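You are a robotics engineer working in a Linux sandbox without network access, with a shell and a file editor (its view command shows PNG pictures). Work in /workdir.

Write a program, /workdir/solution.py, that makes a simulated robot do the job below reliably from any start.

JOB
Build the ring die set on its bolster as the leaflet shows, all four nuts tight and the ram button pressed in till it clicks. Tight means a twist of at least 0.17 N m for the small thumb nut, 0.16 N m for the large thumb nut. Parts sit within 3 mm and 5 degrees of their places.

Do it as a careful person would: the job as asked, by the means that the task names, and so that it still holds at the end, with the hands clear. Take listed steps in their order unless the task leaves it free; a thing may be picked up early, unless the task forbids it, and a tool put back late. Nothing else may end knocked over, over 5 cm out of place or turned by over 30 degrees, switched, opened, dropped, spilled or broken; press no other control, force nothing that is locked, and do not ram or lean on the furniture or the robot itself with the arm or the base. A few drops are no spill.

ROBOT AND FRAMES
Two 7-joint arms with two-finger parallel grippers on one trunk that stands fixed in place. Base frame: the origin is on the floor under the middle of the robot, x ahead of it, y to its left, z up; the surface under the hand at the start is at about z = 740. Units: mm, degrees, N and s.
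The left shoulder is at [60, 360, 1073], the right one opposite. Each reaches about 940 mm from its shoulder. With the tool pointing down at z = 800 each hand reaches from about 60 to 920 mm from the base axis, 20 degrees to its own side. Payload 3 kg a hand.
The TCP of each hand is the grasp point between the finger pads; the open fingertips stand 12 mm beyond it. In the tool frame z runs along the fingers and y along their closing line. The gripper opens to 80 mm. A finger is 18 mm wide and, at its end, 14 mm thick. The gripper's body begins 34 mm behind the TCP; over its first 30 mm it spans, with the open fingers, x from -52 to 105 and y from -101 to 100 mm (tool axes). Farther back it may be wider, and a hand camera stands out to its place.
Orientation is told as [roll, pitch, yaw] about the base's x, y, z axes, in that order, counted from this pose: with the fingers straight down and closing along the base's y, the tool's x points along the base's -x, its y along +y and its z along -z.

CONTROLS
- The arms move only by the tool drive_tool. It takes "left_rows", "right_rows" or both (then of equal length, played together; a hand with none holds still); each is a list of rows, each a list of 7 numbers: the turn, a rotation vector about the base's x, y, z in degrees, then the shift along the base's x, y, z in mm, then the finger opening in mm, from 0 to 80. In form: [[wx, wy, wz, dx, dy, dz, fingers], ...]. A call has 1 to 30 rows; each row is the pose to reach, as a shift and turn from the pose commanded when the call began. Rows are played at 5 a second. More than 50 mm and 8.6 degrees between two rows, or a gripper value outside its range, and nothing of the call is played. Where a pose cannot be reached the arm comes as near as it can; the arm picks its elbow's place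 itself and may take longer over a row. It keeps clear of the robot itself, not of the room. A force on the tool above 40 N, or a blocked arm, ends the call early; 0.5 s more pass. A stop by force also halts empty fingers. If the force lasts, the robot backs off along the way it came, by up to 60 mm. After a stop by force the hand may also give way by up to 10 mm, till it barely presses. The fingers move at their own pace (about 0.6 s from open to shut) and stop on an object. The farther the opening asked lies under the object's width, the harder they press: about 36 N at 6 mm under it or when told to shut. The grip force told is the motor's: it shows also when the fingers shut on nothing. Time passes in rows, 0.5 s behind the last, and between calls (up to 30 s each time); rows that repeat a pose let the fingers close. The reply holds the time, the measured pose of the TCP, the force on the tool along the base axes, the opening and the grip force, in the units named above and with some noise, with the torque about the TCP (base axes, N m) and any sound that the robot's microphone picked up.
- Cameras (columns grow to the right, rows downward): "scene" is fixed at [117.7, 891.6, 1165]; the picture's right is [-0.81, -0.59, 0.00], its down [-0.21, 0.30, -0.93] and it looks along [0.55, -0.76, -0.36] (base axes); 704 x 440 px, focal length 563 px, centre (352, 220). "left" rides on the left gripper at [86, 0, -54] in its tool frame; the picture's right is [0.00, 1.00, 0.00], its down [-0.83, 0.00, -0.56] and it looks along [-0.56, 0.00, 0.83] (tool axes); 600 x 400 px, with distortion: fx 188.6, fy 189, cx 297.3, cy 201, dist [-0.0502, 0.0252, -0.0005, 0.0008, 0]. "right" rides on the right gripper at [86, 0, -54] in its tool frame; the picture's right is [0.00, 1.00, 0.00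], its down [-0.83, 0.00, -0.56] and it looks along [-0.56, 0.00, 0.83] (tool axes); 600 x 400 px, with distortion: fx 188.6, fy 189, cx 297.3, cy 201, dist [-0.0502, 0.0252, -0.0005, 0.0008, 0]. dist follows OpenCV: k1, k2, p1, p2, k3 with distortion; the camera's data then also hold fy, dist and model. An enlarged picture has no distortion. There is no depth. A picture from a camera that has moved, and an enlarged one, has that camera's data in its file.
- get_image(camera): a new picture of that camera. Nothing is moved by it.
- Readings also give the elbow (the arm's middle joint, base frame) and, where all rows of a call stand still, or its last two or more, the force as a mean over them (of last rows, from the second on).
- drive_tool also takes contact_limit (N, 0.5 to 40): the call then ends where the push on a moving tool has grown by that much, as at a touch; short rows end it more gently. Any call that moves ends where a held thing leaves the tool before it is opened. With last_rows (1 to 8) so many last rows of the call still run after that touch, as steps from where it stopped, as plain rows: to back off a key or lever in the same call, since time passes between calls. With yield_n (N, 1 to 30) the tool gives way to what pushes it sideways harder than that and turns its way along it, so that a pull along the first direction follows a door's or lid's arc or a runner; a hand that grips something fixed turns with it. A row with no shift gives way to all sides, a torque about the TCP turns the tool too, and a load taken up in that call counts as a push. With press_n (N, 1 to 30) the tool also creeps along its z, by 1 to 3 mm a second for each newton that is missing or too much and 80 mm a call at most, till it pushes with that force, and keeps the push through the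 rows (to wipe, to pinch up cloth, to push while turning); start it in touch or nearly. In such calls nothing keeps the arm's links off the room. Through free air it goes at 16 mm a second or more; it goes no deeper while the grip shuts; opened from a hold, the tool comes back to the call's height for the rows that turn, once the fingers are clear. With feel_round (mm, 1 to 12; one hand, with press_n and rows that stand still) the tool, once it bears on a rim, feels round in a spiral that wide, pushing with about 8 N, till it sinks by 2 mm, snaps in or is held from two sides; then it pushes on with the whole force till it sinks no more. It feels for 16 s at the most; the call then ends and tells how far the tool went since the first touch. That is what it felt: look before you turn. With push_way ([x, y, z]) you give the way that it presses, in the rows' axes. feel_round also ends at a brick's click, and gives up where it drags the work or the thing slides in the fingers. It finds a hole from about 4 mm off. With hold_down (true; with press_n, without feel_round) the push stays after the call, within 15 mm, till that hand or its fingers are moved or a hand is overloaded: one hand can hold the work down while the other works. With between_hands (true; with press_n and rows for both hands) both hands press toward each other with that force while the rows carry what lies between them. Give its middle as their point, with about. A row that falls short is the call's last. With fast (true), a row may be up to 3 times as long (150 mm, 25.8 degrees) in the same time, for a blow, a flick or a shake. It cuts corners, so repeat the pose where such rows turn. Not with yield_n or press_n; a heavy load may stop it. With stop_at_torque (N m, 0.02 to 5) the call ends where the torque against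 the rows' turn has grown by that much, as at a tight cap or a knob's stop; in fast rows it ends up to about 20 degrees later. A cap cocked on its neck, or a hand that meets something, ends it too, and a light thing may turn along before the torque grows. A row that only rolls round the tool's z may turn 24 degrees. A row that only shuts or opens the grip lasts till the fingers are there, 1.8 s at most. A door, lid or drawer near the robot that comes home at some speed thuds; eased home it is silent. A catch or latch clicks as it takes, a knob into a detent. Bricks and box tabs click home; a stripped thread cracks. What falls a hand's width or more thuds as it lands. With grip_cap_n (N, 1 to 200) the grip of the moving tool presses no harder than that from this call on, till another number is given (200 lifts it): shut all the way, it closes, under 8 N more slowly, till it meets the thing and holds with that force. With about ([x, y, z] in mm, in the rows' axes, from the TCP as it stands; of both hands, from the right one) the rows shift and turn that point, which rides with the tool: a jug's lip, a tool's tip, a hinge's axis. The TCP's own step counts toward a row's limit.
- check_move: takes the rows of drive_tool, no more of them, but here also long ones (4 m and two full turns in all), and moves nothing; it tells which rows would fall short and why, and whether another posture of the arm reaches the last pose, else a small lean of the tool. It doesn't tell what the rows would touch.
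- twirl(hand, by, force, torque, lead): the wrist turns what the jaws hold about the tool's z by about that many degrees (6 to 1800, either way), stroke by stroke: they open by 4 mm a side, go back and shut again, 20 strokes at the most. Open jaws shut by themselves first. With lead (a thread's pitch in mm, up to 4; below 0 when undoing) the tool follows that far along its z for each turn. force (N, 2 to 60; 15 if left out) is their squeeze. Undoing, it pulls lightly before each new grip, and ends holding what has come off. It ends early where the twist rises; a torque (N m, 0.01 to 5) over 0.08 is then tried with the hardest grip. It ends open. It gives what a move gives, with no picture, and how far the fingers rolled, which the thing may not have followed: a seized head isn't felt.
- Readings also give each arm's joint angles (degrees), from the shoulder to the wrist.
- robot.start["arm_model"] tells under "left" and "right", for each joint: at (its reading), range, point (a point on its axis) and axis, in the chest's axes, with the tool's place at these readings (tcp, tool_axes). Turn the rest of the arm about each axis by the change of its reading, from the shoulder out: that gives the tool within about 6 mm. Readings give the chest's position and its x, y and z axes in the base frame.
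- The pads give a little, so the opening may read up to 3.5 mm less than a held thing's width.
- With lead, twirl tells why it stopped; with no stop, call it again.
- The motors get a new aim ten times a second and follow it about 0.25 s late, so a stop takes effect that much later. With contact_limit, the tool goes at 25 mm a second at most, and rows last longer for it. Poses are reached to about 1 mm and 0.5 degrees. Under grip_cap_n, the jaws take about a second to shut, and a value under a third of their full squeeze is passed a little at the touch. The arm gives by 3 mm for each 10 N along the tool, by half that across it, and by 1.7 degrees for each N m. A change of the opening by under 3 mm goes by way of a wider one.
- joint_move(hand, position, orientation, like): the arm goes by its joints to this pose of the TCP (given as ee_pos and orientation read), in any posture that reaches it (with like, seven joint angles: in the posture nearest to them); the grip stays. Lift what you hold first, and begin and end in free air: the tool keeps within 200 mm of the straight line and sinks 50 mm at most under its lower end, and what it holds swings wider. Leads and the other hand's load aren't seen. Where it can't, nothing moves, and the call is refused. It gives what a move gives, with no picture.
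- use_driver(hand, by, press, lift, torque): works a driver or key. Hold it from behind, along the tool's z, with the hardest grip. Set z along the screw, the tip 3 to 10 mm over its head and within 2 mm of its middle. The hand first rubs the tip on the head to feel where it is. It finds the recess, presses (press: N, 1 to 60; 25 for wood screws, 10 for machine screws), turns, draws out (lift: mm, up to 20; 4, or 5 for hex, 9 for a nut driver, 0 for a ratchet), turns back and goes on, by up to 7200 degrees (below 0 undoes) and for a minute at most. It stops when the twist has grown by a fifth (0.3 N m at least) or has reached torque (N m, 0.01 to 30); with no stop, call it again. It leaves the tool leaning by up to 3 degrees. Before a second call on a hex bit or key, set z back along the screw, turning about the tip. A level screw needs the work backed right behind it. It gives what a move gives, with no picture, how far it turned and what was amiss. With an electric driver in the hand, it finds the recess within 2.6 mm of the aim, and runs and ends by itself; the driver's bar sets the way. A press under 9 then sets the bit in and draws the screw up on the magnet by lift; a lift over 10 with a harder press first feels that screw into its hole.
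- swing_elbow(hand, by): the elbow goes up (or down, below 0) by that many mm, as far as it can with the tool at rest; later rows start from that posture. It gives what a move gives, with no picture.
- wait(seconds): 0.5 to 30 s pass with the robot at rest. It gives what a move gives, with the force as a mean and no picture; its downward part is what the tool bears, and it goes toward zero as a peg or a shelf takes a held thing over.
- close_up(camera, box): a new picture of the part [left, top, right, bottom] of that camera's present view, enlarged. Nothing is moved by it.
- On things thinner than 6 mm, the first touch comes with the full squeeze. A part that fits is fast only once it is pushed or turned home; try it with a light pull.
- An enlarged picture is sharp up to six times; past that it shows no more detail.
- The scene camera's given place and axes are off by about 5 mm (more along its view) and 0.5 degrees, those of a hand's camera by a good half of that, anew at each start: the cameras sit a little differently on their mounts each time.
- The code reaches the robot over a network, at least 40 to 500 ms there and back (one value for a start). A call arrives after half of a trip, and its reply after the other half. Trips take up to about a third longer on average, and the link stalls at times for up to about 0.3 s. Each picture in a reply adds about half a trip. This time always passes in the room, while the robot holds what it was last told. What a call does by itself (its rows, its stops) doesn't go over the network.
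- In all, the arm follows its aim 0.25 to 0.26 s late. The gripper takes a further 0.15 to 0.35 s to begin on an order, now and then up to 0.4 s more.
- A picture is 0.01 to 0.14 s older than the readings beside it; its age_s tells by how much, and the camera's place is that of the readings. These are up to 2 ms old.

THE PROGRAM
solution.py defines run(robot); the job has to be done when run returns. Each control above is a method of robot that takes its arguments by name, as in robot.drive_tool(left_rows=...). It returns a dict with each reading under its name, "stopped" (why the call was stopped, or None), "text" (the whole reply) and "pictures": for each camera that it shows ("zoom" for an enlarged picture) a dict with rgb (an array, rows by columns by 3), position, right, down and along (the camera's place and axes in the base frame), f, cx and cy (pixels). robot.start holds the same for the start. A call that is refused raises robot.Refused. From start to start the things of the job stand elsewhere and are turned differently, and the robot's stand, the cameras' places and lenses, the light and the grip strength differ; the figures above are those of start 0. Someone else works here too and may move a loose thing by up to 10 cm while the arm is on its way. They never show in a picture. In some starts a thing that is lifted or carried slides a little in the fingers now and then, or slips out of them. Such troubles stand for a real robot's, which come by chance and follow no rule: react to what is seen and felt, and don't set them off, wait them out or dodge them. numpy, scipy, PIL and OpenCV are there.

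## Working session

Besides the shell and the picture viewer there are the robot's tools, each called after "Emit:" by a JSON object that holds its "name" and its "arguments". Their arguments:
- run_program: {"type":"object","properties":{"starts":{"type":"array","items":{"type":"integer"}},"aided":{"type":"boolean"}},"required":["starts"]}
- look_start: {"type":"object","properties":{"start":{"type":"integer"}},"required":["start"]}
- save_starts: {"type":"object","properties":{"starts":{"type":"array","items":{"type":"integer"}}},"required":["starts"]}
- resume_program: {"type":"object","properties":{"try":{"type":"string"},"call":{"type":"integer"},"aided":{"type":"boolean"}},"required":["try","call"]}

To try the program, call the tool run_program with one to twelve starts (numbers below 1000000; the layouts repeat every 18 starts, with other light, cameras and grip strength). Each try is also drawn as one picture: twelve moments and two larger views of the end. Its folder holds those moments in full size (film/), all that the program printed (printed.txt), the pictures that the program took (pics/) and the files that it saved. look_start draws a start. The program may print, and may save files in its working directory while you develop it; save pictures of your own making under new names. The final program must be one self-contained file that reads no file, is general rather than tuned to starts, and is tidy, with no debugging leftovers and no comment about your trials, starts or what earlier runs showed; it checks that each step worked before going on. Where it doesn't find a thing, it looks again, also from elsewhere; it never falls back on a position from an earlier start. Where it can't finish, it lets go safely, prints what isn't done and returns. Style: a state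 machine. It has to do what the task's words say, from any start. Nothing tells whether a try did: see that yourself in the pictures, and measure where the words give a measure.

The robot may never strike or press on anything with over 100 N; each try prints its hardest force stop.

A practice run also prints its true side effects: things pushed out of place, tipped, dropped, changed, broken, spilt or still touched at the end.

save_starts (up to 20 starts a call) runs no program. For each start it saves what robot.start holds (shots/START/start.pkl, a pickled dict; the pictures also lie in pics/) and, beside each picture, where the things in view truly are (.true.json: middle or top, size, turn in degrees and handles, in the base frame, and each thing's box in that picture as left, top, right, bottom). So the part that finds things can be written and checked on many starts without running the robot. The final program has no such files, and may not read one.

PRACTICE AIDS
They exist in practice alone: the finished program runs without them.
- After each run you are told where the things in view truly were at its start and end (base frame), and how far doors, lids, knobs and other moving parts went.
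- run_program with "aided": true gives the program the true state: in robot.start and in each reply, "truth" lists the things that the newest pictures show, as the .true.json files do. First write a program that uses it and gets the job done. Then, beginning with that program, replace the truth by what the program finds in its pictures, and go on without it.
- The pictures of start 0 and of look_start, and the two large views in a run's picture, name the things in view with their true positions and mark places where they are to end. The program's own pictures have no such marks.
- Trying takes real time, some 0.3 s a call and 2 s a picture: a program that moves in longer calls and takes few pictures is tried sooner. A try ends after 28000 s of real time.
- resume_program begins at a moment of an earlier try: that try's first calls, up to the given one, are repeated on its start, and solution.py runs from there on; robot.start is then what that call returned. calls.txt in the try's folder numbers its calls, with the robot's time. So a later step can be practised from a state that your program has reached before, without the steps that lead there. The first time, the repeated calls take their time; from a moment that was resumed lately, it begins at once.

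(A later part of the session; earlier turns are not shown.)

```bash
cd /workdir && cat dev/a_head.py dev/b_shape.py dev/c_vision.py
```

```text
"""Builds the ring die set on its bolster, in the order of the leaflet.

Lengths are in mm, angles in degrees, places in the robot's base frame.  Heights
called "level" count from the bench top.
"""
import itertools
from dataclasses import dataclass, field
from enum import Enum, auto
from functools import cached_property

import cv2
import numpy as np
from scipy import fft, ndimage
from scipy.spatial.transform import Rotation

BENCH = 740.0
WORK_AREA = (260, -680), (1060, 780)
X, Y, UP = np.eye(3)


def turn(vector):
    """Rotation matrix of a rotation vector in degrees."""
    return Rotation.from_rotvec(np.asarray(vector, float), degrees=True).as_matrix()


def turn_vector(matrix):
    return Rotation.from_matrix(matrix).as_rotvec(degrees=True)


def unit(vector):
    return vector / max(np.linalg.norm(vector), 1e-9)


def heading(vector):
    return np.degrees(np.arctan2(vector[1], vector[0]))


def angle_between(a, b):
    return np.degrees(np.arccos(np.clip(unit(a) @ unit(b), -1, 1)))


class Pose:
    """A rigid placement: axes R (as columns) and origin p."""

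    def __init__(self, p=(0, 0, 0), R=np.eye(3)):
        self.p, self.R = np.array(p, float), np.array(R, float)

    def __call__(self, points):
        return np.asarray(points, float) @ self.R.T + self.p

    def __matmul__(self, other):
        return Pose(self(other.p), self.R @ other.R)

    def inverse(self):
        return Pose(-self.R.T @ self.p, self.R.T)

    def shifted(self, shift):
        return Pose(self.p + shift, self.R)

    def turned(self, vector, about):
        R = turn(vector)
        return Pose(about + R @ (self.p - about), R @ self.R)

    @property
    def axis(self):
        return self.R[:, 2]

    @property
    def level(self):
        return self.p[2] - BENCH


def standing(x, y, level=0.0, yaw=0.0):
    return Pose((x, y, BENCH + level), turn(UP * yaw))


# ---------------------------------------------------------------- shapes

class Shape:
    """Upright cylinders (x, y, r, z0, z1), boxes (x, y, hx, hy, z0, z1) and rims of holes (x, y, r, z)."""

    def __init__(self, cylinders=(), boxes=(), rims=()):
        self.cylinders, self.boxes, self.rims = list(cylinders), list(boxes), list(rims)
        blocks = np.array([(x, y, r, r, z0, z1) for x, y, r, z0, z1 in self.cylinders] + self.boxes, float)
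        self.bounds = np.array([np.c_[blocks[:, :2] - blocks[:, 2:4], blocks[:, 4]].min(0),
                                np.c_[blocks[:, :2] + blocks[:, 2:4], blocks[:, 5]].max(0)])
        self.height = self.bounds[1, 2]
        self.radius = max([np.hypot(x, y) + r for x, y, r, *_ in self.cylinders]
                          + [np.hypot(abs(x) + hx, abs(y) + hy) for x, y, hx, hy, *_ in self.boxes])

    def sharp_edges(self, spacing):
        """Points and tangents of the edges that do not depend on the viewpoint."""
        circles = self.rims + [(x, y, r, z) for x, y, r, *ends in self.cylinders for z in ends]
        pieces = [circle_points(*c, spacing) for c in circles]
        for x, y, hx, hy, *ends in self.boxes:
            corners = [(x + hx, y + hy), (x - hx, y + hy), (x - hx, y - hy), (x + hx, y - hy)]
            pieces += [line_points((*corners[i - 1], z), (*corners[i], z), spacing)
                       for i in range(4) for z in ends]
        return [np.vstack(column) for column in zip(*pieces)]

    def edges(self, eye, spacing):
        """Points and tangents of all edges and outlines that can be seen from eye."""
        pieces = [self.sharp_edges(spacing)]
        for x, y, r, z0, z1 in self.cylinders:
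            offset = eye[:2] - (x, y)
            if np.linalg.norm(offset) > r:
                spread = np.arccos(r / np.linalg.norm(offset))
                for a in np.radians(heading(offset)) + np.array([spread, -spread]):
                    foot = (x + r * np.cos(a), y + r * np.sin(a))
                    pieces.append(line_points((*foot, z0), (*foot, z1), spacing))
        points, tangents = (np.vstack(column) for column in zip(*pieces))
        seen = ~self.hides(eye, points)
        return points[seen], tangents[seen]

    def hides(self, eye, points, grow=-0.15):
        """Which of the points lie behind this shape as seen from eye."""
        ray = eye - points
        ray[np.abs(ray) < 1e-9] = 1e-9

        def slab(axis, low, high):
            a, b = ((bound - points[:, axis]) / ray[:, axis] for bound in (low - grow, high + grow))
            return np.minimum(a, b), np.maximum(a, b)

        def crosses(*spans):
            enter, leave = zip(*spans)
            return np.maximum(np.max(enter, 0), 0) < np.minimum(np.min(leave, 0), 1)

        hidden = np.zeros(len(points), bool)
        for x, y, r, z0, z1 in self.cylinders:
            q = points[:, :2] - (x, y)
            a, b = (ray[:, :2] ** 2).sum(1), (q * ray[:, :2]).sum(1)
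            root = np.sqrt(np.maximum(b * b - a * ((q * q).sum(1) - (r + grow) ** 2), 0))
            hidden |= crosses(((-b - root) / a, (-b + root) / a), slab(2, z0, z1))
        for x, y, hx, hy, z0, z1 in self.boxes:
            hidden |= crosses(slab(0, x - hx, x + hx), slab(1, y - hy, y + hy), slab(2, z0, z1))
        return hidden

    def surface(self, spacing):
        """Points spread over the outside of the shape, its edges and corners included."""
        def steps(low, high):
            return np.linspace(low, high, int(np.ceil((high - low) / spacing)) + 1)

        pieces = []
        for x, y, r, z0, z1 in self.cylinders:
            rings = [(r, z) for z in steps(z0, z1)] + [(q, z) for q in steps(0, r)[:-1] for z in (z0, z1)]
            pieces += [circle_points(x, y, *ring, spacing)[0] for ring in rings]
        for x, y, hx, hy, z0, z1 in self.boxes:
            block = np.stack(np.meshgrid(steps(x - hx, x + hx), steps(y - hy, y + hy), steps(z0, z1)), -1)
            shell = np.ones(block.shape[:3], bool)
            shell[1:-1, 1:-1, 1:-1] = False
            pieces.append(block[shell])
        points = np.vstack(pieces)
        outside = self.distance(points) > -0.01
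        for x, y, r, _ in self.rims:
            outside &= np.hypot(points[:, 0] - x, points[:, 1] - y) >= r
        return points[outside]

    @cached_property
    def core(self):
        """Points well inside the material."""
        across = np.arange(-self.radius, self.radius, max(2, self.radius / 15))
        points = np.stack(np.meshgrid(across, across, np.arange(2, self.height + 2, 2.5)), -1).reshape(-1, 3)
        inside = self.distance(points) < -1.5
        for x, y, r, _ in self.rims:
            inside &= np.hypot(points[:, 0] - x, points[:, 1] - y) > r + 1
        return points[inside]

    def distance(self, points):
        """Distance of each point from the shape, below zero inside."""
        nearest = np.full(len(points), np.inf)
        px, py, pz = points.T
        gaps = [(np.hypot(px - x, py - y) - r, np.maximum(z0 - pz, pz - z1))
                for x, y, r, z0, z1 in self.cylinders]
        gaps += [(np.abs(px - x) - hx, np.abs(py - y) - hy, np.maximum(z0 - pz, pz - z1))
                 for x, y, hx, hy, z0, z1 in self.boxes]
        for gap in map(np.array, gaps):
            outside = np.sqrt((np.maximum(gap, 0) ** 2).sum(0))
            nearest = np.minimum(nearest, outside + np.minimum(gap.max(0), 0))
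        return nearest


def circle_points(x, y, r, z, spacing):
    a = np.linspace(0, 2 * np.pi, max(12, int(2 * np.pi * r / spacing)), endpoint=False)
    return (np.c_[x + r * np.cos(a), y + r * np.sin(a), np.full(len(a), z)],
            np.c_[-np.sin(a), np.cos(a), np.zeros(len(a))])


def line_points(start, end, spacing):
    start, end = np.array(start, float), np.array(end, float)
    count = max(1, int(np.linalg.norm(end - start) / spacing))
    share = (np.arange(count)[:, None] + 0.5) / count
    return start + share * (end - start), np.tile(unit(end - start), (count, 1))


# ---------------------------------------------------------------- seeing

FAINT_EDGE = 4.0


class View:
    """An enlarged picture from a hand's camera."""

    def __init__(self, picture, arm):
        self.arm = arm
        self.rgb = picture["rgb"]
        self.focal = picture["f"]
        self.centre = np.array([picture["cx"], picture["cy"]]) - 0.5
        self.reported, self.reading = camera_pose(picture), arm.pose
        smooth = cv2.GaussianBlur(self.rgb.astype(np.float32), (0, 0), 0.8)
        self.tones = 100 * np.log(smooth + 40)

    @property
    def camera(self):
        return self.reported.shifted(-self.arm.camera_bias) @ self.arm.mount_error

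    @property
    def tool(self):
        return self.reported.shifted(-self.arm.camera_bias) @ self.arm.mount.inverse()

    def project(self, points):
        local = self.camera.inverse()(points)
        return local[..., :2] / np.maximum(local[..., 2:], 1.0) * self.focal + self.centre

    def inside(self, pixels, margin=3):
        return ((pixels > margin) & (pixels < np.array(self.rgb.shape[1::-1]) - 1 - margin)).all(-1)

    def sample(self, image, pixels):
        pixels = pixels.astype(np.float32)
        return cv2.remap(image, pixels[..., 0], pixels[..., 1], cv2.INTER_LINEAR,
                         borderMode=cv2.BORDER_REPLICATE)

    def plan(self, grid, level):
        """The picture laid out on a level plane, and the mask of what it covers."""
        camera = self.camera
        lens = np.array([[self.focal, 0, self.centre[0]], [0, self.focal, self.centre[1]], [0, 0, 1]])
        cell_to_ray = np.c_[X * grid.step, Y * grid.step, np.r_[grid.low, BENCH + level] - camera.p]
        warp = dict(M=lens @ camera.R.T @ cell_to_ray, dsize=grid.size,
                    flags=cv2.INTER_LINEAR | cv2.WARP_INVERSE_MAP)
        blur = 0.45 * grid.step * self.focal / (camera.p[2] - BENCH - level)
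        tones = cv2.GaussianBlur(self.tones, (0, 0), blur) if blur > 0.9 else self.tones
        covered = cv2.warpPerspective(np.ones(tones.shape[:2], np.uint8), **warp)
        return (cv2.warpPerspective(tones, borderMode=cv2.BORDER_REPLICATE, **warp),
                cv2.erode(covered, np.ones((5, 5), np.uint8)).astype(np.float32))


class Grid:
    """A rectangle of the bench, cut into square cells; keeps the edge maps made for it."""

    def __init__(self, views, low, high, step):
        self.views, self.low, self.step = views, np.array(low, float), step
        self.size = tuple(fft.next_fast_len(int(n)) for n in (np.array(high) - low) / step)
        self.spectra = {}

    def edge_spectrum(self, level):
        """Spectrum of the edges on a level plane: strength 0..1, phase twice their direction."""
        if level not in self.spectra:
            total, count = 0, 0.5
            for view in self.views:
                tones, covered = view.plan(self, level)
                gx, gy = (cv2.Sobel(tones, -1, *order, scale=1 / 8) for order in ((1, 0), (0, 1)))
                xx, yy, xy = (np.einsum("ijk,ijk->ij", a, b) for a, b in ((gx, gx), (gy, gy), (gx, gy)))
                total = total + covered * (xx - yy + 2j * xy) / (xx + yy + FAINT_EDGE ** 2)
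                count = count + covered
            self.spectra[level] = fft.fft2((total / count).astype(np.complex64))
        return self.spectra[level]

    def match(self, outline, yaw):
        """For each cell, how well the edges agree with a level outline standing there."""
        points, tangents = (v @ turn(UP * yaw).T for v in outline)
        phase = (tangents[:, 1] - 1j * tangents[:, 0]) ** 2
        cells = np.round(points[:, :2] / self.step).astype(int) % self.size
        spectrum = 0
        for level in np.unique(points[:, 2]):
            here = points[:, 2] == level
            stamp = np.zeros(self.size[::-1], np.complex64)
            np.add.at(stamp, (cells[here, 1], cells[here, 0]), phase[here])
            spectrum = spectrum + self.edge_spectrum(level) * np.conj(fft.fft2(stamp))
        return fft.ifft2(spectrum).real / len(points)

    def best_places(self, shape, count, yaws=None):
        """The likeliest poses of a shape that stands on the bench."""
        if yaws is None:
            lopsided = shape.boxes and shape.boxes[0][0] != 0
            yaws = np.arange(0, 360 if lopsided else 180, 3.0) if shape.boxes else [0.0]
        points, tangents = shape.edges(np.array([0, 0, 1e5]), self.step / 2)
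        on_top = ~shape.hides(np.array([0, 0, 1e5]), points + 0.5 * UP, grow=0.1)
        outline = points[on_top], tangents[on_top]
        best, best_yaw = np.full(self.size[::-1], -np.inf), np.zeros(self.size[::-1])
        for yaw in yaws:
            score = self.match(outline, yaw)
            best_yaw[score > best] = yaw
            best = np.maximum(best, score)
        rows, columns = np.nonzero(best == ndimage.maximum_filter(best, int(max(12, shape.radius / 2) / self.step) | 1))
        order = np.argsort(-best[rows, columns])[:count]
        return [standing(*(self.low + self.step * np.array([c, r])), yaw=best_yaw[r, c])
                for r, c in zip(rows[order], columns[order])]


class EdgeMatch:
    """The edges of a posed shape, matched to those in one view within reach (mm)."""

    def __init__(self, view, shape, pose, reach, screens=()):
        camera = view.camera
        scale = view.focal / np.linalg.norm(pose.p - camera.p)
        points, tangents = shape.edges(pose.inverse()(camera.p), np.clip(2.5 / scale, 0.8, 3.0))
        points, tangents = pose(points), tangents @ pose.R.T
        pixels = view.project(points)
        usable = view.inside(pixels)
        for screen in screens:
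            usable &= ~screen.hides(camera.p, points)
        self.share = usable.mean() if len(usable) else 0.0
        points, tangents, pixels = points[usable], tangents[usable], pixels[usable]
        self.count = len(points)
        self.offset, self.weight, self.support = np.zeros(0), np.zeros(0), 0.0
        self.by_pose = self.by_camera = np.zeros((0, 6))
        if not self.count:
            return
        along = view.project(points + 0.1 * tangents) - pixels
        normal = np.c_[-along[:, 1], along[:, 0]] / np.maximum(np.hypot(*along.T), 1e-9)[:, None]
        span = max(1.5, reach * scale)
        self.offset, strength = self.nearest_edges(view, pixels, normal, span)
        self.weight = strength / (1 + (self.offset / max(0.6, span / 3)) ** 2)
        self.support = float(np.mean(strength * (np.abs(self.offset) < max(1.0, 0.6 * scale))))
        local = camera.inverse()(points)
        slope = np.c_[normal, -(normal * local[:, :2]).sum(1) / local[:, 2]] * view.focal / local[:, 2:]
        in_base = slope @ camera.R.T
        self.by_pose = np.c_[in_base, np.radians(np.cross(points - pose.p, in_base))]
        self.by_camera = -np.c_[slope, np.radians(np.cross(local, slope))]

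    @staticmethod
    def nearest_edges(view, pixels, normal, span):
        """Offset (pixels, along the normal) and strength (0..1) of the best edge near each pixel."""
        steps = np.arange(-np.ceil(span) - 1, np.ceil(span) + 1.1, 0.5)
        line = pixels[:, None] + normal[:, None] * steps[:, None]
        side = np.c_[normal[:, 1], -normal[:, 0]][:, None]
        left, middle, right = (view.sample(view.tones, line + k * side) for k in (-1, 0, 1))
        profile = (left + middle + right) / 3
        across = np.linalg.norm(profile[:, 2:] - profile[:, :-2], axis=2)
        lengthwise = np.linalg.norm(right - left, axis=2)[:, 2:-2] / 2
        before, here, after = across[:, :-2], across[:, 1:-1], across[:, 2:]
        steps = steps[2:-2]
        strength = ((here >= before) & (here > after)) * here ** 2 / (
            here ** 2 + FAINT_EDGE ** 2 + 4 * lengthwise ** 2)
        pick = np.arange(len(pixels)), np.argmax(strength * here ** 0.25 * np.exp(-(steps / span) ** 2), 1)
        bend = np.minimum(before[pick] - 2 * here[pick] + after[pick], -1e-6)
        return steps[pick[1]] + np.clip(0.25 * (before[pick] - after[pick]) / bend, -0.5, 0.5), strength[pick]


def solve_weighted(slopes, offsets, weights, moved, spread):
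    """One least-squares step that also pulls what has moved so far back, by its expected spread."""
    pull = 1 / np.asarray(spread, float) ** 2
    weighted = slopes * weights[:, None]
    return np.linalg.solve(weighted.T @ slopes + np.diag(pull), weighted.T @ offsets - pull * moved)


def fit(views, shape, pose, spread, screens=(), reaches=(3, 2, 1.5, 1, 0.7, 0.7)):
    """Fits a shape to the views.  Spread: how freely it may shift and turn along the base's axes.

    Returns its pose and the share of its edges that the views bear out.
    """
    moved, support = np.zeros(6), 0.0
    for reach in reaches:
        matches = [m for m in (EdgeMatch(v, shape, pose, reach, screens) for v in views) if m.share > 0.3]
        if not matches:
            return pose, 0.0
        support = np.average([m.support for m in matches], weights=[m.share for m in matches])
        step = solve_weighted(np.vstack([m.by_pose for m in matches]), np.hstack([m.offset for m in matches]),
                              np.hstack([m.weight for m in matches]), moved, np.maximum(spread, 1e-4))
        moved += step
        pose = pose.turned(step[3:], pose.p).shifted(step[:3])
    return pose, support




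def calibrate(views, shape, pose):
    """Finds how each camera really sits on its hand, from views of one shape.  Returns the shape's pose."""
    arms = list(dict.fromkeys(view.arm for view in views))
    for arm in arms:
        own = [view for view in views if view.arm is arm]
        slopes = np.vstack([np.c_[np.eye(3), view.reading.R] for view in own])
        offsets = np.hstack([view.reported.p - view.reading(arm.mount.p) for view in own])
        found = solve_weighted(slopes, offsets, np.full(len(offsets), 25.0), np.zeros(6), [0.6] * 6)
        arm.camera_bias, arm.mount = found[:3], arm.mount.shifted(found[3:])
    moved = np.zeros(6 + 6 * len(arms))
    spread = [9, 9, 0.3, 0.01, 0.01, 5] + [3, 3, 3, 0.3, 0.3, 0.3] * len(arms)
    for reach in np.geomspace(9, 0.7, 16):
        matches = [(view.arm, EdgeMatch(view, shape, pose, reach)) for view in views]
        slopes = [np.hstack([m.by_pose] + [m.by_camera * (arm is other) for other in arms]) for arm, m in matches]
        weights = [m.weight * m.share * 40 / max(m.count, 1) for _, m in matches]
        step = solve_weighted(np.vstack(slopes), np.hstack([m.offset for _, m in matches]), np.hstack(weights),
                              moved, spread)
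        moved += step
        pose = pose.turned(step[3:6], pose.p).shifted(step[:3])
        for arm, change in zip(arms, step[6:].reshape(-1, 6)):
            arm.mount_error = arm.mount_error @ Pose(change[:3], turn(change[3:]))
    return standing(*pose.p[:2], yaw=heading(pose.R[:, 0]))
```

```bash
cd /workdir && cat dev/d_arm.py dev/e_parts.py
```

```text
# ---------------------------------------------------------------- the arms

FINGERS_DOWN = np.diag([-1.0, 1.0, -1.0])
WIDE_OPEN = 80.0


def tool_pose(place, yaw=0.0, lean=(0, 0, 0)):
    """Pose of a tool that is turned by yaw and then leant by a rotation vector."""
    return Pose(place, turn(lean) @ turn(UP * yaw) @ FINGERS_DOWN)


def lean_of(tool):
    return unit(np.cross(-UP, tool.axis)) * angle_between(-UP, tool.axis)


def camera_pose(picture):
    axes = np.c_[picture["right"], picture["down"], picture["along"]]
    return Pose(picture["position"], Rotation.from_matrix(axes).as_matrix())


class Arm:
    """One arm with its gripper and camera.  Pose is where the tool reads to be, aim where it was sent."""

    def __init__(self, robot, side):
        self.robot, self.side = robot, side
        self.sign = 1 if side == "left" else -1
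        self.shoulder = np.add(robot.start["chest position"], robot.start["arm_model"][side]["point"][0])
        self.camera_bias, self.mount_error = np.zeros(3), Pose()
        self.note(robot.start)
        self.lens = robot.start["pictures"][side]
        self.mount = self.pose.inverse() @ camera_pose(self.lens)
        self.aim, self.doubt = self.pose, 1.0
        self.opening = WIDE_OPEN

    def note(self, reply):
        read = {key[len(self.side) + 1:]: value for key, value in reply.items() if key.startswith(self.side)}
        axes = Rotation.from_euler("xyz", read["orientation"], degrees=True).as_matrix()
        self.pose = Pose(read["ee_pos"], axes @ FINGERS_DOWN)
        self.force = np.array(read.get("mean force", read["ft_force"]))
        self.moment = np.array(read["moment"])
        self.gap = read["finger_gap"]
        self.reply = reply

    def bearing(self, place):
        return heading(place - self.shoulder)

    def wrist_turn(self, tool):
        """How far the last joint stands from the middle of its range."""
        yaw = heading((turn(-lean_of(tool)) @ tool.R @ FINGERS_DOWN)[:, 0])
        return (yaw - self.bearing(tool.p) + 45 * self.sign + 180) % 360 - 180

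    def yaw(self, tool):
        return self.wrist_turn(tool) + self.bearing(tool.p) - 45 * self.sign

    def wrist(self, tool):
        flange = tool.p - 207 * tool.axis
        outward = flange - self.shoulder
        return flange - 88 * unit(outward - (outward @ tool.axis) * tool.axis)

    def stretch(self, tool):
        return np.linalg.norm(self.wrist(tool) - self.shoulder)

    def reaches(self, tool):
        return 250 < self.stretch(tool) < 718 and abs(self.wrist_turn(tool)) < 142

    def line(self, start, goal, step=45.0):
        """Poses of the rows that lead straight from start to goal, easing in and out."""
        first, last = (np.r_[t.p, self.yaw(t), lean_of(t)] for t in (start, goal))
        change = last - first
        rows = max(np.linalg.norm(change[:3]) / step, (abs(change[3]) + np.linalg.norm(change[4:])) / 8, 1)
        paces = np.ones(int(np.ceil(rows)) + (rows > 2))
        paces[[0, -1]] = 0.5
        between = first + np.outer(np.cumsum(paces) / paces.sum(), change)
        return [tool_pose(q[:3], q[3], q[4:]) for q in between]

    def route(self, *goals, step=45.0):
        return [pose for start, goal in zip((self.aim, *goals), goals) for pose in self.line(start, goal, step)]

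    def drive(self, poses, openings=None, **options):
        """Plays poses and finger openings as rows.  Returns why it was stopped, or None."""
        todo = list(zip(poses, np.broadcast_to(self.opening if openings is None else openings, len(poses))))
        while todo:
            rows = []
            for pose, opening in todo[:30]:
                swing = turn_vector(pose.R @ self.aim.R.T)
                if np.linalg.norm(swing) > 170:
                    break
                rows.append([float(v) for v in (*swing, *(pose.p - self.aim.p), opening)])
            self.note(self.robot.drive_tool(**{self.side + "_rows": rows}, **options))
            self.aim, self.opening = todo[len(rows) - 1]
            del todo[:len(rows)]
            if self.reply["stopped"]:
                self.lose_track()
                return self.reply["stopped"]
            self.keep_track()
        return None

    def lose_track(self):
        self.aim, self.doubt = self.pose, 2.0

    def keep_track(self):
        """The readings scatter about the commanded pose; in free air they refine what is known of it."""
        miss = self.pose.p - self.aim.p
        if np.linalg.norm(self.force) < 4:
            if np.linalg.norm(miss) > 5:
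                self.lose_track()
                return
            share = self.doubt / (self.doubt + 1)
            self.aim = self.aim.shifted(share * miss).turned(
                share * turn_vector(self.pose.R @ self.aim.R.T), self.aim.p + share * miss)
            self.doubt = self.doubt * (1 - share) + 0.005

    def go(self, *goals, opening=None, step=45.0, **options):
        return self.drive(self.route(*goals, step=step) + [goals[-1]], opening, **options)

    def picture(self, box):
        reply = self.robot.close_up(camera=self.side, box=[int(round(v)) for v in box])
        return View(reply["pictures"]["zoom"], self)

    def look(self, points):
        """An enlarged picture that takes in the points."""
        local = (self.pose @ self.mount).inverse()(points)
        ray = local[:, :2] / np.maximum(local[:, 2:], 20)
        ray *= 1 + self.lens["dist"][0] * np.minimum((ray ** 2).sum(1, keepdims=True), 1) / 2
        pixels = ray * self.lens["f"] + (self.lens["cx"], self.lens["cy"])
        whole = np.array(self.lens["rgb"].shape[1::-1])
        half = whole * np.clip(np.max((np.ptp(pixels, axis=0) + 12) / whole), 1 / 6, 1) / 2
        middle = np.clip((pixels.min(0) + pixels.max(0)) / 2, half, whole - half)
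        return self.picture([*(middle - half), *(middle + half)])

    def facing(self, target, distance, yaw, lean=0.0):
        """Tool pose, leant forward by lean, whose camera sees the target from that distance."""
        tool = tool_pose((0, 0, 0), yaw, turn(UP * yaw) @ Y * -lean)
        camera = tool @ self.mount
        return tool.shifted(target - camera(distance * unit(np.array([0, -0.15, 1]))))

# ---------------------------------------------------------------- the die set

def turned_part(*steps, bore=0.0):
    """A round part of (radius, top) steps from the foot up."""
    feet = [0.0] + [top for _, top in steps]
    return Shape([(0, 0, r, foot, top) for (r, top), foot in zip(steps, feet)],
                 rims=[(0, 0, bore, feet[-1])] * (bore > 0))


def plate(length, width, height, middle_hole, end_hole, reach):
    return Shape(boxes=[(0, 0, length / 2, width / 2, 0, height)],
                 rims=[(0, 0, middle_hole, height), (reach, 0, end_hole, height), (-reach, 0, end_hole, height)])


CENTRE = [(0, 0)]
STUDS = [(46, 0), (-46, 0)]
POSTS = [(0, 58), (0, -58)]
BOLSTER_PLATE = (0, 0, 68, 85, 0, 20)
BOLSTER = Shape(
    [(*at, *size) for at in POSTS for size in ((8, 20, 121), (3.85, 121, 141.5))]
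    + [(*at, *size) for at in STUDS for size in ((8.8, 20, 38), (2.8, 38, 61))],
    [BOLSTER_PLATE, (0, 96, 12, 11, 0, 8), (0, -96, 12, 11, 0, 8)], [(0, 0, 11.6, 20)])
LEAFLET = Shape(boxes=[(150, 0, 150, 210, -1, 0)])
LEAFLET_STAND = Pose((0, 0, 5.5), turn(-60.5 * Y))
LEAFLET_FOOT = Shape(boxes=[(90, 0, 90, 210, 0, 6)])
HOLDER = Shape([(0, 0, 12.6, 28.4, 40.2)], [(34, 0, 60, 24, 0, 28.4)], [(68, 0, 8.7, 28.4)])


@dataclass(eq=False)
class Kind:
    """A kind of part, with the way it is held and where it goes."""
    name: str
    shape: Shape
    colour: str
    seats: list         # places on the bolster
    level: float        # of its foot when it sits there
    entry: float        # level of the top of what it goes onto
    width: float        # between the fingers
    grip_height: float  # of the grasp point over its foot
    grip_shift: float = 0.0     # of the grasp point toward the camera's side
    yaw: float = 0.0
    pitch: float = 0.0

    @property
    def at_rest(self):
        """What is seen of it before it is picked up."""
        return HOLDER if self is BUTTON else self.shape


ROD = Kind("core rod", turned_part((11, 6.5), (5, 79)), "steel", CENTRE, 14, 20, 10, 72)
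PAD = Kind("pressure pad", turned_part((17, 10), bore=6.8), "green", CENTRE, 20, 93, 34, 14)
LOWER_PUNCH = Kind("lower punch", turned_part((15, 8), (8, 50), bore=5.5), "steel", CENTRE, 30, 93, 16, 45)
STRAP = Kind("clamp strap", plate(120, 34, 8, 9, 4.2, 46), "black", CENTRE, 38, 93, 34, 13.5, -41)
SMALL_NUT = Kind("small thumb nut", turned_part((7.4, 5), (12.4, 15), bore=3.35), "white",
                 STUDS, 46, 61, 24.8, 17, pitch=1.0)
SPRING = Kind("die spring", turned_part((14, 42), bore=9.7), "red", POSTS, 20, 141.5, 28, 42)
BUSH = Kind("guide bush", turned_part((15, 5), (11.5, 17), bore=8.6), "brass", POSTS, 62, 141.5, 23, 19.5)
DIE_PLATE = Kind("die plate", plate(152, 54, 12, 17.7, 12.2, 58), "steel", CENTRE, 67, 141.5, 54, 14, 6, 90)
RING_DIE = Kind("ring die", turned_part((16.5, 11.5), (21, 23.5), bore=9.7), "black", CENTRE, 67.5, 93, 42, 25.5)
COLLAR = Kind("stop collar", turned_part((15, 35), bore=9.6), "black", POSTS, 79, 141.5, 30, 34)
TOP_PLATE = Kind("top plate", plate(152, 44, 10, 8.7, 8.7, 58), "blue", CENTRE, 114, 141.5, 44, 14, 0, 90)
LARGE_NUT = Kind("large thumb nut", turned_part((9, 4.5), (15, 14.8), bore=4.4), "brass",
                 POSTS, 124, 141.5, 30, 17, pitch=1.25)
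UPPER_PUNCH = Kind("upper punch", turned_part((8, 37), (14, 49), bore=6.4), "steel", CENTRE, 87, 124, 28, 51)
BUTTON = Kind("ram button", turned_part((6, 8.4), (12.6, 20.2)), "black", CENTRE, 127.6, 136, 25.2, 22.5)
BUTTON_IN_HOLDER = 20 * UP
LEAFLET_ORDER = [ROD, PAD, LOWER_PUNCH, STRAP, SMALL_NUT, SPRING, BUSH, DIE_PLATE, RING_DIE, COLLAR,
                 TOP_PLATE, LARGE_NUT, UPPER_PUNCH, BUTTON]
```

```bash
cd /workdir && cat dev/f_find.py dev/g_plan.py dev/z_dev.py dev/lib.py dev/t6.py dev/t2.py dev/t4.py
```

```text
# ---------------------------------------------------------------- finding things

ON_BENCH = [6, 6, 0, 0, 0, 6]
# Red less green, blue less green and brightness, each against the bench top around the part.
COLOURS = {"steel": (-15, 18, 0), "black": (-17, 22, -50), "white": (-16, 19, 43), "green": (-67, -13, 5),
           "red": (43, 13, -56), "brass": (3, -24, -30), "blue": (-52, 58, -15)}


@dataclass(eq=False)
class Thing:
    """A part where it was last seen, or something else that is in the way."""
    shape: Shape
    pose: Pose
    kind: Kind = None
    score: float = 1.0

    def distance(self, points):
        return self.shape.distance(self.pose.inverse()(points))

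    def bounds(self):
        corners = self.pose(list(itertools.product(*self.shape.bounds.T)))
        return corners.min(0), corners.max(0)

    def hides(self, eye, points):
        back = self.pose.inverse()
        return self.shape.hides(back(eye), back(points), grow=0.6)

    def overlaps(self, other):
        return (np.linalg.norm(self.pose.p - other.pose.p) < self.shape.radius + other.shape.radius + 80
                and min(b.distance(a.pose(a.shape.core)).min(initial=9)
                        for a, b in ((self, other), (other, self))) < 0)


def off_colour(views, shape, pose, colour):
    """How far a thing's colour is from the one named; up to 1 is a match."""
    core, around = pose(shape.core), pose(circle_points(0, 0, shape.radius + 25, 0, 6)[0])
    samples = []
    for view in views:
        patches = [pixels[view.inside(pixels)] for pixels in (view.project(core), view.project(around))]
        if len(patches[0]) > 0.6 * len(core) and len(patches[1]) > 4:
            own, bench = (np.median(view.sample(view.tones, pixels[None])[0], 0) for pixels in patches)
            red, green, blue = own - bench
            samples.append((red - green, blue - green, green))
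    if not samples:
        return 1.0
    return np.linalg.norm((np.median(samples, 0) - COLOURS[colour]) / (16, 16, 50))


def showing(views, pose, screens=()):
    return [view for view in views if view.inside(view.project(pose.p), -15)
            and not any(screen.hides(view.camera.p, pose([5 * UP]))[0] for screen in screens)]


def rate(views, kind, guess, screens):
    """Fits a kind of part, as it stands on the bench, near a guess."""
    views = showing(views, guess, screens)
    pose, support = fit(views, kind.at_rest, guess, ON_BENCH, screens, reaches=(4, 2.5, 1.5, 1))
    penalty = 0.25 * max(0.0, off_colour(views, kind.at_rest, pose, kind.colour) - 1)
    return Thing(kind.at_rest, pose, kind, support - penalty)


def find_parts(grid, wanted, known):
    """The best matches for the wanted kinds (each as often as it is listed), clear of the known things."""
    screens = [thing for thing in known if thing.shape.height > 100 or thing.shape is LEAFLET]
    sightings = []
    for kind in dict.fromkeys(wanted):
        guesses = (Thing(kind.at_rest, pose) for pose in grid.best_places(kind.at_rest, 100))
        free = (guess for guess in guesses if showing(grid.views, guess.pose, screens)
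                and not any(guess.overlaps(thing) for thing in known))
        sightings += [rate(grid.views, kind, guess.pose, screens)
                      for guess in itertools.islice(free, 5 + wanted.count(kind))]
    found = []
    for sighting in sorted(sightings, key=lambda thing: -thing.score):
        lacking = wanted.count(sighting.kind) > sum(thing.kind is sighting.kind for thing in found)
        if lacking and sighting.score > 0.3 and not any(sighting.overlaps(thing) for thing in found):
            found.append(sighting)
    return found


def find_bolster(views):
    """Its pose and how well it is borne out.  Each camera is taken alone, as they do not agree yet."""
    results = []
    for arm in dict.fromkeys(view.arm for view in views):
        own = [view for view in views if view.arm is arm]
        for guess in Grid(own, *WORK_AREA, 4).best_places(Shape(boxes=[BOLSTER_PLATE]), 8):
            pose, support = fit(showing(own, guess), BOLSTER, guess, ON_BENCH, reaches=(8, 6, 4, 3, 2))
            results.append((pose, support - 0.25 * max(0.0, off_colour(own, BOLSTER, pose, "black") - 1)))
    pose, support = max(results, key=lambda result: result[1])
    return standing(*pose.p[:2], yaw=(heading(pose.R[:, 0]) + 90) % 180 - 90), support


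def find_leaflet(views, bolster):
    """The card's pose and how well it is borne out."""
    x, _, top = LEAFLET_STAND((300, 0, 0))
    rails = Shape(boxes=[(0, 0, 0.5, 210, 0, LEAFLET_STAND.p[2]), (x, 0, 0.5, 210, top - 1, top)])
    grid = Grid(views, bolster.p[:2] + (60, -500), bolster.p[:2] + (560, 500), 3)
    return max((fit(views, LEAFLET, guess @ LEAFLET_STAND, [9, 30, 1, 0, 0.5, 5],
                    reaches=(30, 20, 12, 8, 5, 3, 2))
                for guess in grid.best_places(rails, 10, np.arange(-30, 31, 1.0))), key=lambda result: result[1])

# ---------------------------------------------------------------- room for the hand

PALM = 34.0
FINGERTIP = 12.0
HAND = Shape([(0, 0, 46, -125, -100), (0, 0, 90, -280, -125)],
             [(0, 0, 22, 101, -46, -PALM), (0, 0, 27, 101, -100, -46), (0, 0, 32, 45, -103, -62),
              (-41, 0, 11, 18, -79, -43), (42, 0, 13, 6, -100, -77), (67, 0, 13, 6, -90, -64),
              (93, 0, 17, 14, -81, -47)])
# The middle of the palm is left out: it comes close to the pin that a part is threaded on.
HAND_POINTS = np.array([p for p in HAND.surface(5) if np.linalg.norm(p - (0, 0, -PALM)) > 21])
FINGER_POINTS = Shape(boxes=[(0, 7, 9.5, 7, -PALM, FINGERTIP)]).surface(3.5)
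FINGER_POINTS[:, 1] *= np.interp(FINGER_POINTS[:, 2], (-22, FINGERTIP), (26.4 / 14, 1))
WRIST_POINTS = Shape([(0, 0, 60, -60, 60)]).surface(15)
AMPLE = 25.0


def finger_shape(opening):
    return Shape(boxes=[(0, side * (opening / 2 + thick / 2), 10.5, thick / 2, z0, z1) for side in (1, -1)
                        for thick, z0, z1 in ((19, -2, FINGERTIP + 0.5), (26, -PALM, -2))])


def clearance(points, things):
    """Least distance from the points to the things; anything over AMPLE counts as AMPLE."""
    least, low, high = AMPLE, points.min(0) - AMPLE, points.max(0) + AMPLE
    for thing in things:
        first, last = thing.bounds()
        if (first < high).all() and (last > low).all():
            near = points[((points > first - AMPLE) & (points < last + AMPLE)).all(1)]
            least = thing.distance(near).min(initial=least)
    return least


def room(arm, tool, opening, things):
    """Clearance of the fingers and of the rest of the hand."""
    finger = FINGER_POINTS + Y * opening / 2
    wrist = arm.wrist(tool)
    forearm = [WRIST_POINTS + wrist + reach * unit(arm.shoulder - wrist) for reach in (0, 120, 240)]
    body = np.vstack([tool(HAND_POINTS), *forearm])
    return (clearance(tool(np.vstack([finger, finger * (1, -1, 1)])), things),
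            min(clearance(body, things), body[:, 2].min() - BENCH))


def roomiest(choices, opening, things):
    """Of (cost, arm, tool, ...) choices, the best by cost and clearance together; None if none is clear."""
    best, best_cost = None, np.inf
    for choice in sorted(choices, key=lambda c: c[0]):
        cost, arm, tool = choice[:3]
        if cost >= best_cost:
            break
        fingers, body = room(arm, tool, opening, things)
        cost += 0.1 * max(0, 12 - fingers) ** 2 + 0.1 * max(0, 18 - body) ** 2
        if fingers > 1 and body > 2 and cost < best_cost:
            best, best_cost = (cost, *choice[1:]), cost
    return best


def strain(arm, tool):
    """A cost for turning the wrist far and for nearing the end of the arm's reach."""
    return (0.01 * abs(arm.yaw(tool) - arm.yaw(arm.aim)) + 0.1 * max(0, abs(arm.wrist_turn(tool)) - 120)
            + 0.5 * max(0, arm.stretch(tool) - 700))


def grasp_pose(kind, foot, yaw, lean=0.0):
    """Tool pose on a standing part.  The lean is about the fingers' closing line, which stays level."""
    axes = turn(UP * yaw)
    tip = FINGERTIP * np.cos(np.radians(lean)) + 9 * abs(np.sin(np.radians(lean)))
    place = foot + UP * (kind.grip_height + tip - FINGERTIP) - axes @ X * kind.grip_shift
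    return tool_pose(place, yaw, axes @ Y * -lean)


def grasps(arm, kind, pose, leans=(0,)):
    """The (cost, arm, tool) ways in which an arm can reach a standing part."""
    yaws = heading(pose.R[:, 0]) + np.array([0, 180]) if kind.shape.boxes else np.arange(0, 360, 7.5)
    tools = ((lean, grasp_pose(kind, pose.p, yaw, lean)) for yaw in yaws for lean in leans)
    return [(0.3 * abs(lean) + strain(arm, tool), arm, tool) for lean, tool in tools
            if arm.reaches(tool) and arm.reaches(tool.shifted(60 * UP))]


def settings(arm, kind, hold, place, rise=30.0):
    """The (cost, arm, tool) ways in which an arm can bring a part, held as given, to a pose."""
    yaws = (0, 180) if kind.shape.boxes else np.arange(0, 360, 5)
    tools = (place @ Pose(R=turn(UP * yaw)) @ hold.inverse() for yaw in yaws)
    return [(strain(arm, tool), arm, tool) for tool in tools
            if arm.reaches(tool) and arm.reaches(tool.shifted(rise * UP))]


def plan_route(arm, goal, opening, things, load=None):
    """Via points of a clear way to the goal, or None.  Load: points of what is held, in the tool's frame."""
    def clear_by(tool):
        own = min(room(arm, tool, opening, things))
        return own if load is None else min(own, clearance(tool(load), things))

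    def via(tool, level, pull):
        outward = (tool.p - arm.shoulder) * (1, 1, 0)
        return tool.shifted(UP * max(0.0, level - tool.level) - pull * unit(outward))

    start = arm.aim
    ends = [(tool.p, clear_by(tool) - 1.5) for tool in (start, goal)]
    for level, pull in sorted(itertools.product(range(0, 361, 40), (0, 80, 160)), key=sum):
        vias = [via(start, level, 0), via(goal, level, 0)]
        if pull:
            vias[1:1] = [via(tool, level, pull * (arm.stretch(tool) > 560)) for tool in (start, goal)]
        goals = [start]
        for tool in vias + [goal]:
            if np.linalg.norm(tool.p - goals[-1].p) > 1 or tool is goal:
                goals.append(tool)
        poses = arm.route(*goals[1:], step=15)
        if all(250 < arm.stretch(tool) < 719 for tool in poses) and all(
                clear_by(tool) >= min([18] + [have + max(0, np.linalg.norm((tool.p - end)[:2]) - 5) / 3
                                             for end, have in ends]) for tool in poses):
            return goals[1:]
    return None



import pickle
KEPT = []
def log(*a):
    def f(x):
        if isinstance(x, (float, np.floating)): return f"{x:.2f}".rstrip('0').rstrip('.')
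        if isinstance(x, (np.ndarray, tuple)): return "[" + " ".join(f"{v:.1f}" if abs(v) >= 1 else f"{v:.2f}" for v in np.ravel(x)) + "]"
        return str(x).replace("\n", " | ")
    LINES.append(" ".join(map(f, a)))
    open("log.txt", "a").write(LINES[-1] + "\n")
LINES = []
def keep(tag, job, v):
    P = lambda p: p and (p.p, p.R)
    KEPT.append(dict(tag=tag, line=len(LINES), kind=job.todo and job.kind.name, jpg=cv2.imencode(".png", v.rgb)[1], f=v.focal, centre=v.centre, camera=P(v.camera), tool=P(v.tool),
        hold=P(job.hold), seat=job.todo and P(job.seat), part=job.part and P(job.part.pose), gap=v.arm.gap, side=v.arm.side, built=[(t.kind.name, P(t.pose)) for t in job.built], bolster=P(job.bolster)))
    return v
def dump(job):
    pickle.dump(KEPT, open("kept.pkl", "wb"))
# dev-only helpers
import pickle,json,glob,time,sys,os
sys.path.insert(0,'/workdir/dev')
def source(*names): return ''.join(open(f'/workdir/dev/{n}.py').read() for n in names)
exec(source('a_head','b_shape','c_vision','d_arm','e_parts','f_find','g_plan','h_job','z_dev'))
def sheet(ims,out,cols=3,scale=1):
    ims=[cv2.resize(i,None,fx=scale,fy=scale,interpolation=cv2.INTER_AREA) if scale!=1 else i for i in ims]
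    h=max(i.shape[0] for i in ims);w=max(i.shape[1] for i in ims);rows=-(-len(ims)//cols);S=np.zeros((rows*h,cols*w,3),np.uint8)
    for j,i in enumerate(ims): S[j//cols*h:j//cols*h+i.shape[0],j%cols*w:j%cols*w+i.shape[1]]=i
    cv2.imwrite(out,S[...,::-1])
def load(k):
    d=pickle.load(open(sorted(glob.glob(f'/workdir/runs/01[12]_start{k}/data.pkl'))[-1],'rb'))
    class R: start=d['start']
    arms={s:Arm(R,s) for s in('left','right')}
    V={}
    for tag,side,p,r in d['log']:
        arms[side].note(r);v=View(p,arms[side]);v.reply=r;V.setdefault(tag,[]).append(v)
    return arms,V,Pose(*d['bol'])
def truth(k):
    T={}
    for c in ['scene','left','right']:
        for t in json.load(open(f'/workdir/shots/{k%18}/pics/000_{c}.true.json'))['things']:
            T[(t['name'],tuple(t['centre']))]=t
    return list(T.values())
def draw(v,items,k=1,colour=(0,255,255)):
    im=cv2.resize(v.rgb,None,fx=k,fy=k,interpolation=cv2.INTER_CUBIC) if k!=1 else v.rgb.copy()
    for sh,pose in items:
        P,_=sh.edges(pose.inverse()(v.camera.p),np.linalg.norm(pose.p-v.camera.p)/v.focal*4/k)
        for u in (v.project(pose(P))+.5)*k-.5:
            if abs(u).max()<1e4: cv2.circle(im,(int(round(u[0])),int(round(u[1]))),0,colour,1)
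    return im
from lib import *
np.set_printoptions(suppress=True,linewidth=200,precision=1)
def setup(k):
    class R: start=pickle.load(open(f'../shots/{k}/start.pkl','rb'))
    L=pickle.load(open(f'layout{k}.pkl','rb'));job=Job(R)
    job.bolster=Pose(*L['bol']);leaflet=Pose(*L['leaflet'])
    job.fixtures=[Thing(BOLSTER,job.bolster),Thing(LEAFLET,leaflet),Thing(LEAFLET_FOOT,leaflet@LEAFLET_STAND.inverse())]
    K={q.name:q for q in LEAFLET_ORDER}
    job.loose=[Thing(K[n].at_rest,Pose(p,R),K[n]) for n,p,R in L['parts']]
    if k==17 and len(job.loose)<19: job.loose.append(Thing(ROD.shape,standing(959,-308),ROD))
    for kind in LEAFLET_ORDER:
        seats=[job.bolster@Pose((*at,kind.level),turn(UP*kind.yaw)) for at in kind.seats]
        seats.sort(key=lambda seat:-np.linalg.norm(seat.p-job.right.shoulder));job.todo+=[(kind,s) for s in seats]
    for a in job.arms:
        def drive(poses,openings=None,a=a,**kw):
            a.rows=getattr(a,'rows',0)+len(poses);a.aim=a.pose=poses[-1];a.top=max(p.level for p in poses)
            if openings is not None: a.opening=np.ravel(openings)[-1]
        a.drive=drive
    return job
if __name__=='__main__':
  for k in map(int,sys.argv[1:]):
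    job=setup(k);t0=time.time();print('L',k,end=' ')
    while job.todo:
        kind=job.kind;job.choose_state()
        try:
            while True:
                job.plan_pick();a=job.arm;g=job.grasp
                r=room(a,g,kind.width+12,job.things(but=None if kind is BUTTON else job.part));lean=np.linalg.norm(lean_of(g))
                if job.spot or min(r)<5 and kind is not BUTTON or a.stretch(g)>712: print(f'[{kind.name} {a.side[0]} lean {lean:.0f} room {r[0]:.0f},{r[1]:.0f} str {a.stretch(g):.0f}',('spot '+str(job.spot.p[:2].round())) if job.spot else '',end='] ')
                job.move(a,g.shifted(60*UP),min(80,kind.width+40));a.aim=g.shifted(25*UP)
                job.hold=g.inverse()@job.foot_of(job.part);job.loose.remove(job.part)
                tool=job.setting();place=tool@job.hold
                job.move(a,tool.shifted(UP*(25 if job.spot else kind.entry+10-place.level)))
                if k==0: print('\n  ',kind.name,a.side,'yaw',round(a.yaw(tool)),np.round(room(a,tool,kind.width+6,job.things()),1),'top',round(a.top),end=' ')
                job.hold=None;a.opening=kind.width+6
                a.aim=tool.shifted(UP*(60 if job.spot else max(35,kind.entry+20-tool.level)))
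                if not job.spot: break
                job.part=Thing(kind.shape,standing(*place.p[:2],yaw=heading(place.R[:,0])),kind);job.loose.append(job.part)
            if kind.pitch:
                a0=a.aim;a.aim=tool;lo,hi=job.free_arc();a.aim=a0
                if hi-lo<100: print(f'(arc {hi-lo:.0f})',end=' ')
        except Trouble as e:
            print('!!!',kind.name,e,end=' ');job.hold=None
            if job.part in job.loose: job.loose.remove(job.part)
        job.built.append(Thing(kind.shape,job.seat,kind));del job.todo[0]
    print('| rows',job.left.rows+job.right.rows,'cpu',round(time.time()-t0),flush=True)
from t1 import *
import meas
def cal(k):
    f=f'/tmp/cal{k}.pkl';arms,V,bol=load(k)
    if not os.path.exists(f):
        p=calibrate(V['cal'],B,bol)
        pickle.dump((p.p,p.R,{s:(a.camera_bias,a.mount.p,a.mount_error.p,a.mount_error.R) for s,a in arms.items()}),open(f,'wb'))
    p,R,A=pickle.load(open(f,'rb'))
    for s,a in arms.items(): a.camera_bias,a.mount.p=A[s][:2];a.mount_error=Pose(*A[s][2:])
    return arms,V,Pose(p,R)
def mv(v):
    c=v.camera;return meas.V(dict(rgb=v.rgb,position=c.p,right=c.R[:,0],down=c.R[:,1],along=c.R[:,2],f=v.focal,cx=v.centre[0]+.5,cy=v.centre[1]+.5),'c')
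def hit(v,uv,level):
    c=v.camera;d=c.R@np.r_[(np.array(uv)-v.centre)/v.focal,1];return c.p+d*(740+level-c.p[2])/d[2]
from t2 import *
out={}
for k in map(int,sys.argv[1:]):
    arms,V,bol=load(k);t=time.time()
    b,s=find_bolster(V['survey']);print(k,b.p.round(),round(s,2),round(time.time()-t,1),end=' ')
    if np.linalg.norm(b.p-bol.p)>20: print();continue
    arms,V,bol=cal(k);t=time.time()
    l,s=find_leaflet(V['survey']+V['leaflet'],bol);print('leaflet',l.p.round(),round(heading(l.R[:,0]),1),round(s,2),round(time.time()-t,1),end=' ')
    known=[Thing(BOLSTER,bol),Thing(LEAFLET,l),Thing(LEAFLET_FOOT,l@LEAFLET_STAND.inverse())];t=time.time()
    wanted=[q for q in LEAFLET_ORDER for _ in q.seats]
    F=find_parts(Grid(V["survey"],*WORK_AREA,1.6),wanted,known);print(len(F),round(time.time()-t,1))
    for t in truth(k):
        if not any(f.kind.name==t['name'] and np.linalg.norm(f.pose.p[:2]-t['centre'][:2])<3 for f in F): print('  MISSED',t['name'],t['centre'])
    print('   ',[(f.kind.name,f.pose.p[:2].round().tolist(),round(float(f.score),2)) for f in F if f.score<.5 or f.kind is LARGE_NUT])
    pickle.dump(dict(bol=(bol.p,bol.R),leaflet=(l.p,l.R),parts=[(f.kind.name,f.pose.p,f.pose.R) for f in F]),open(f'layout{k}.pkl','wb'))
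```

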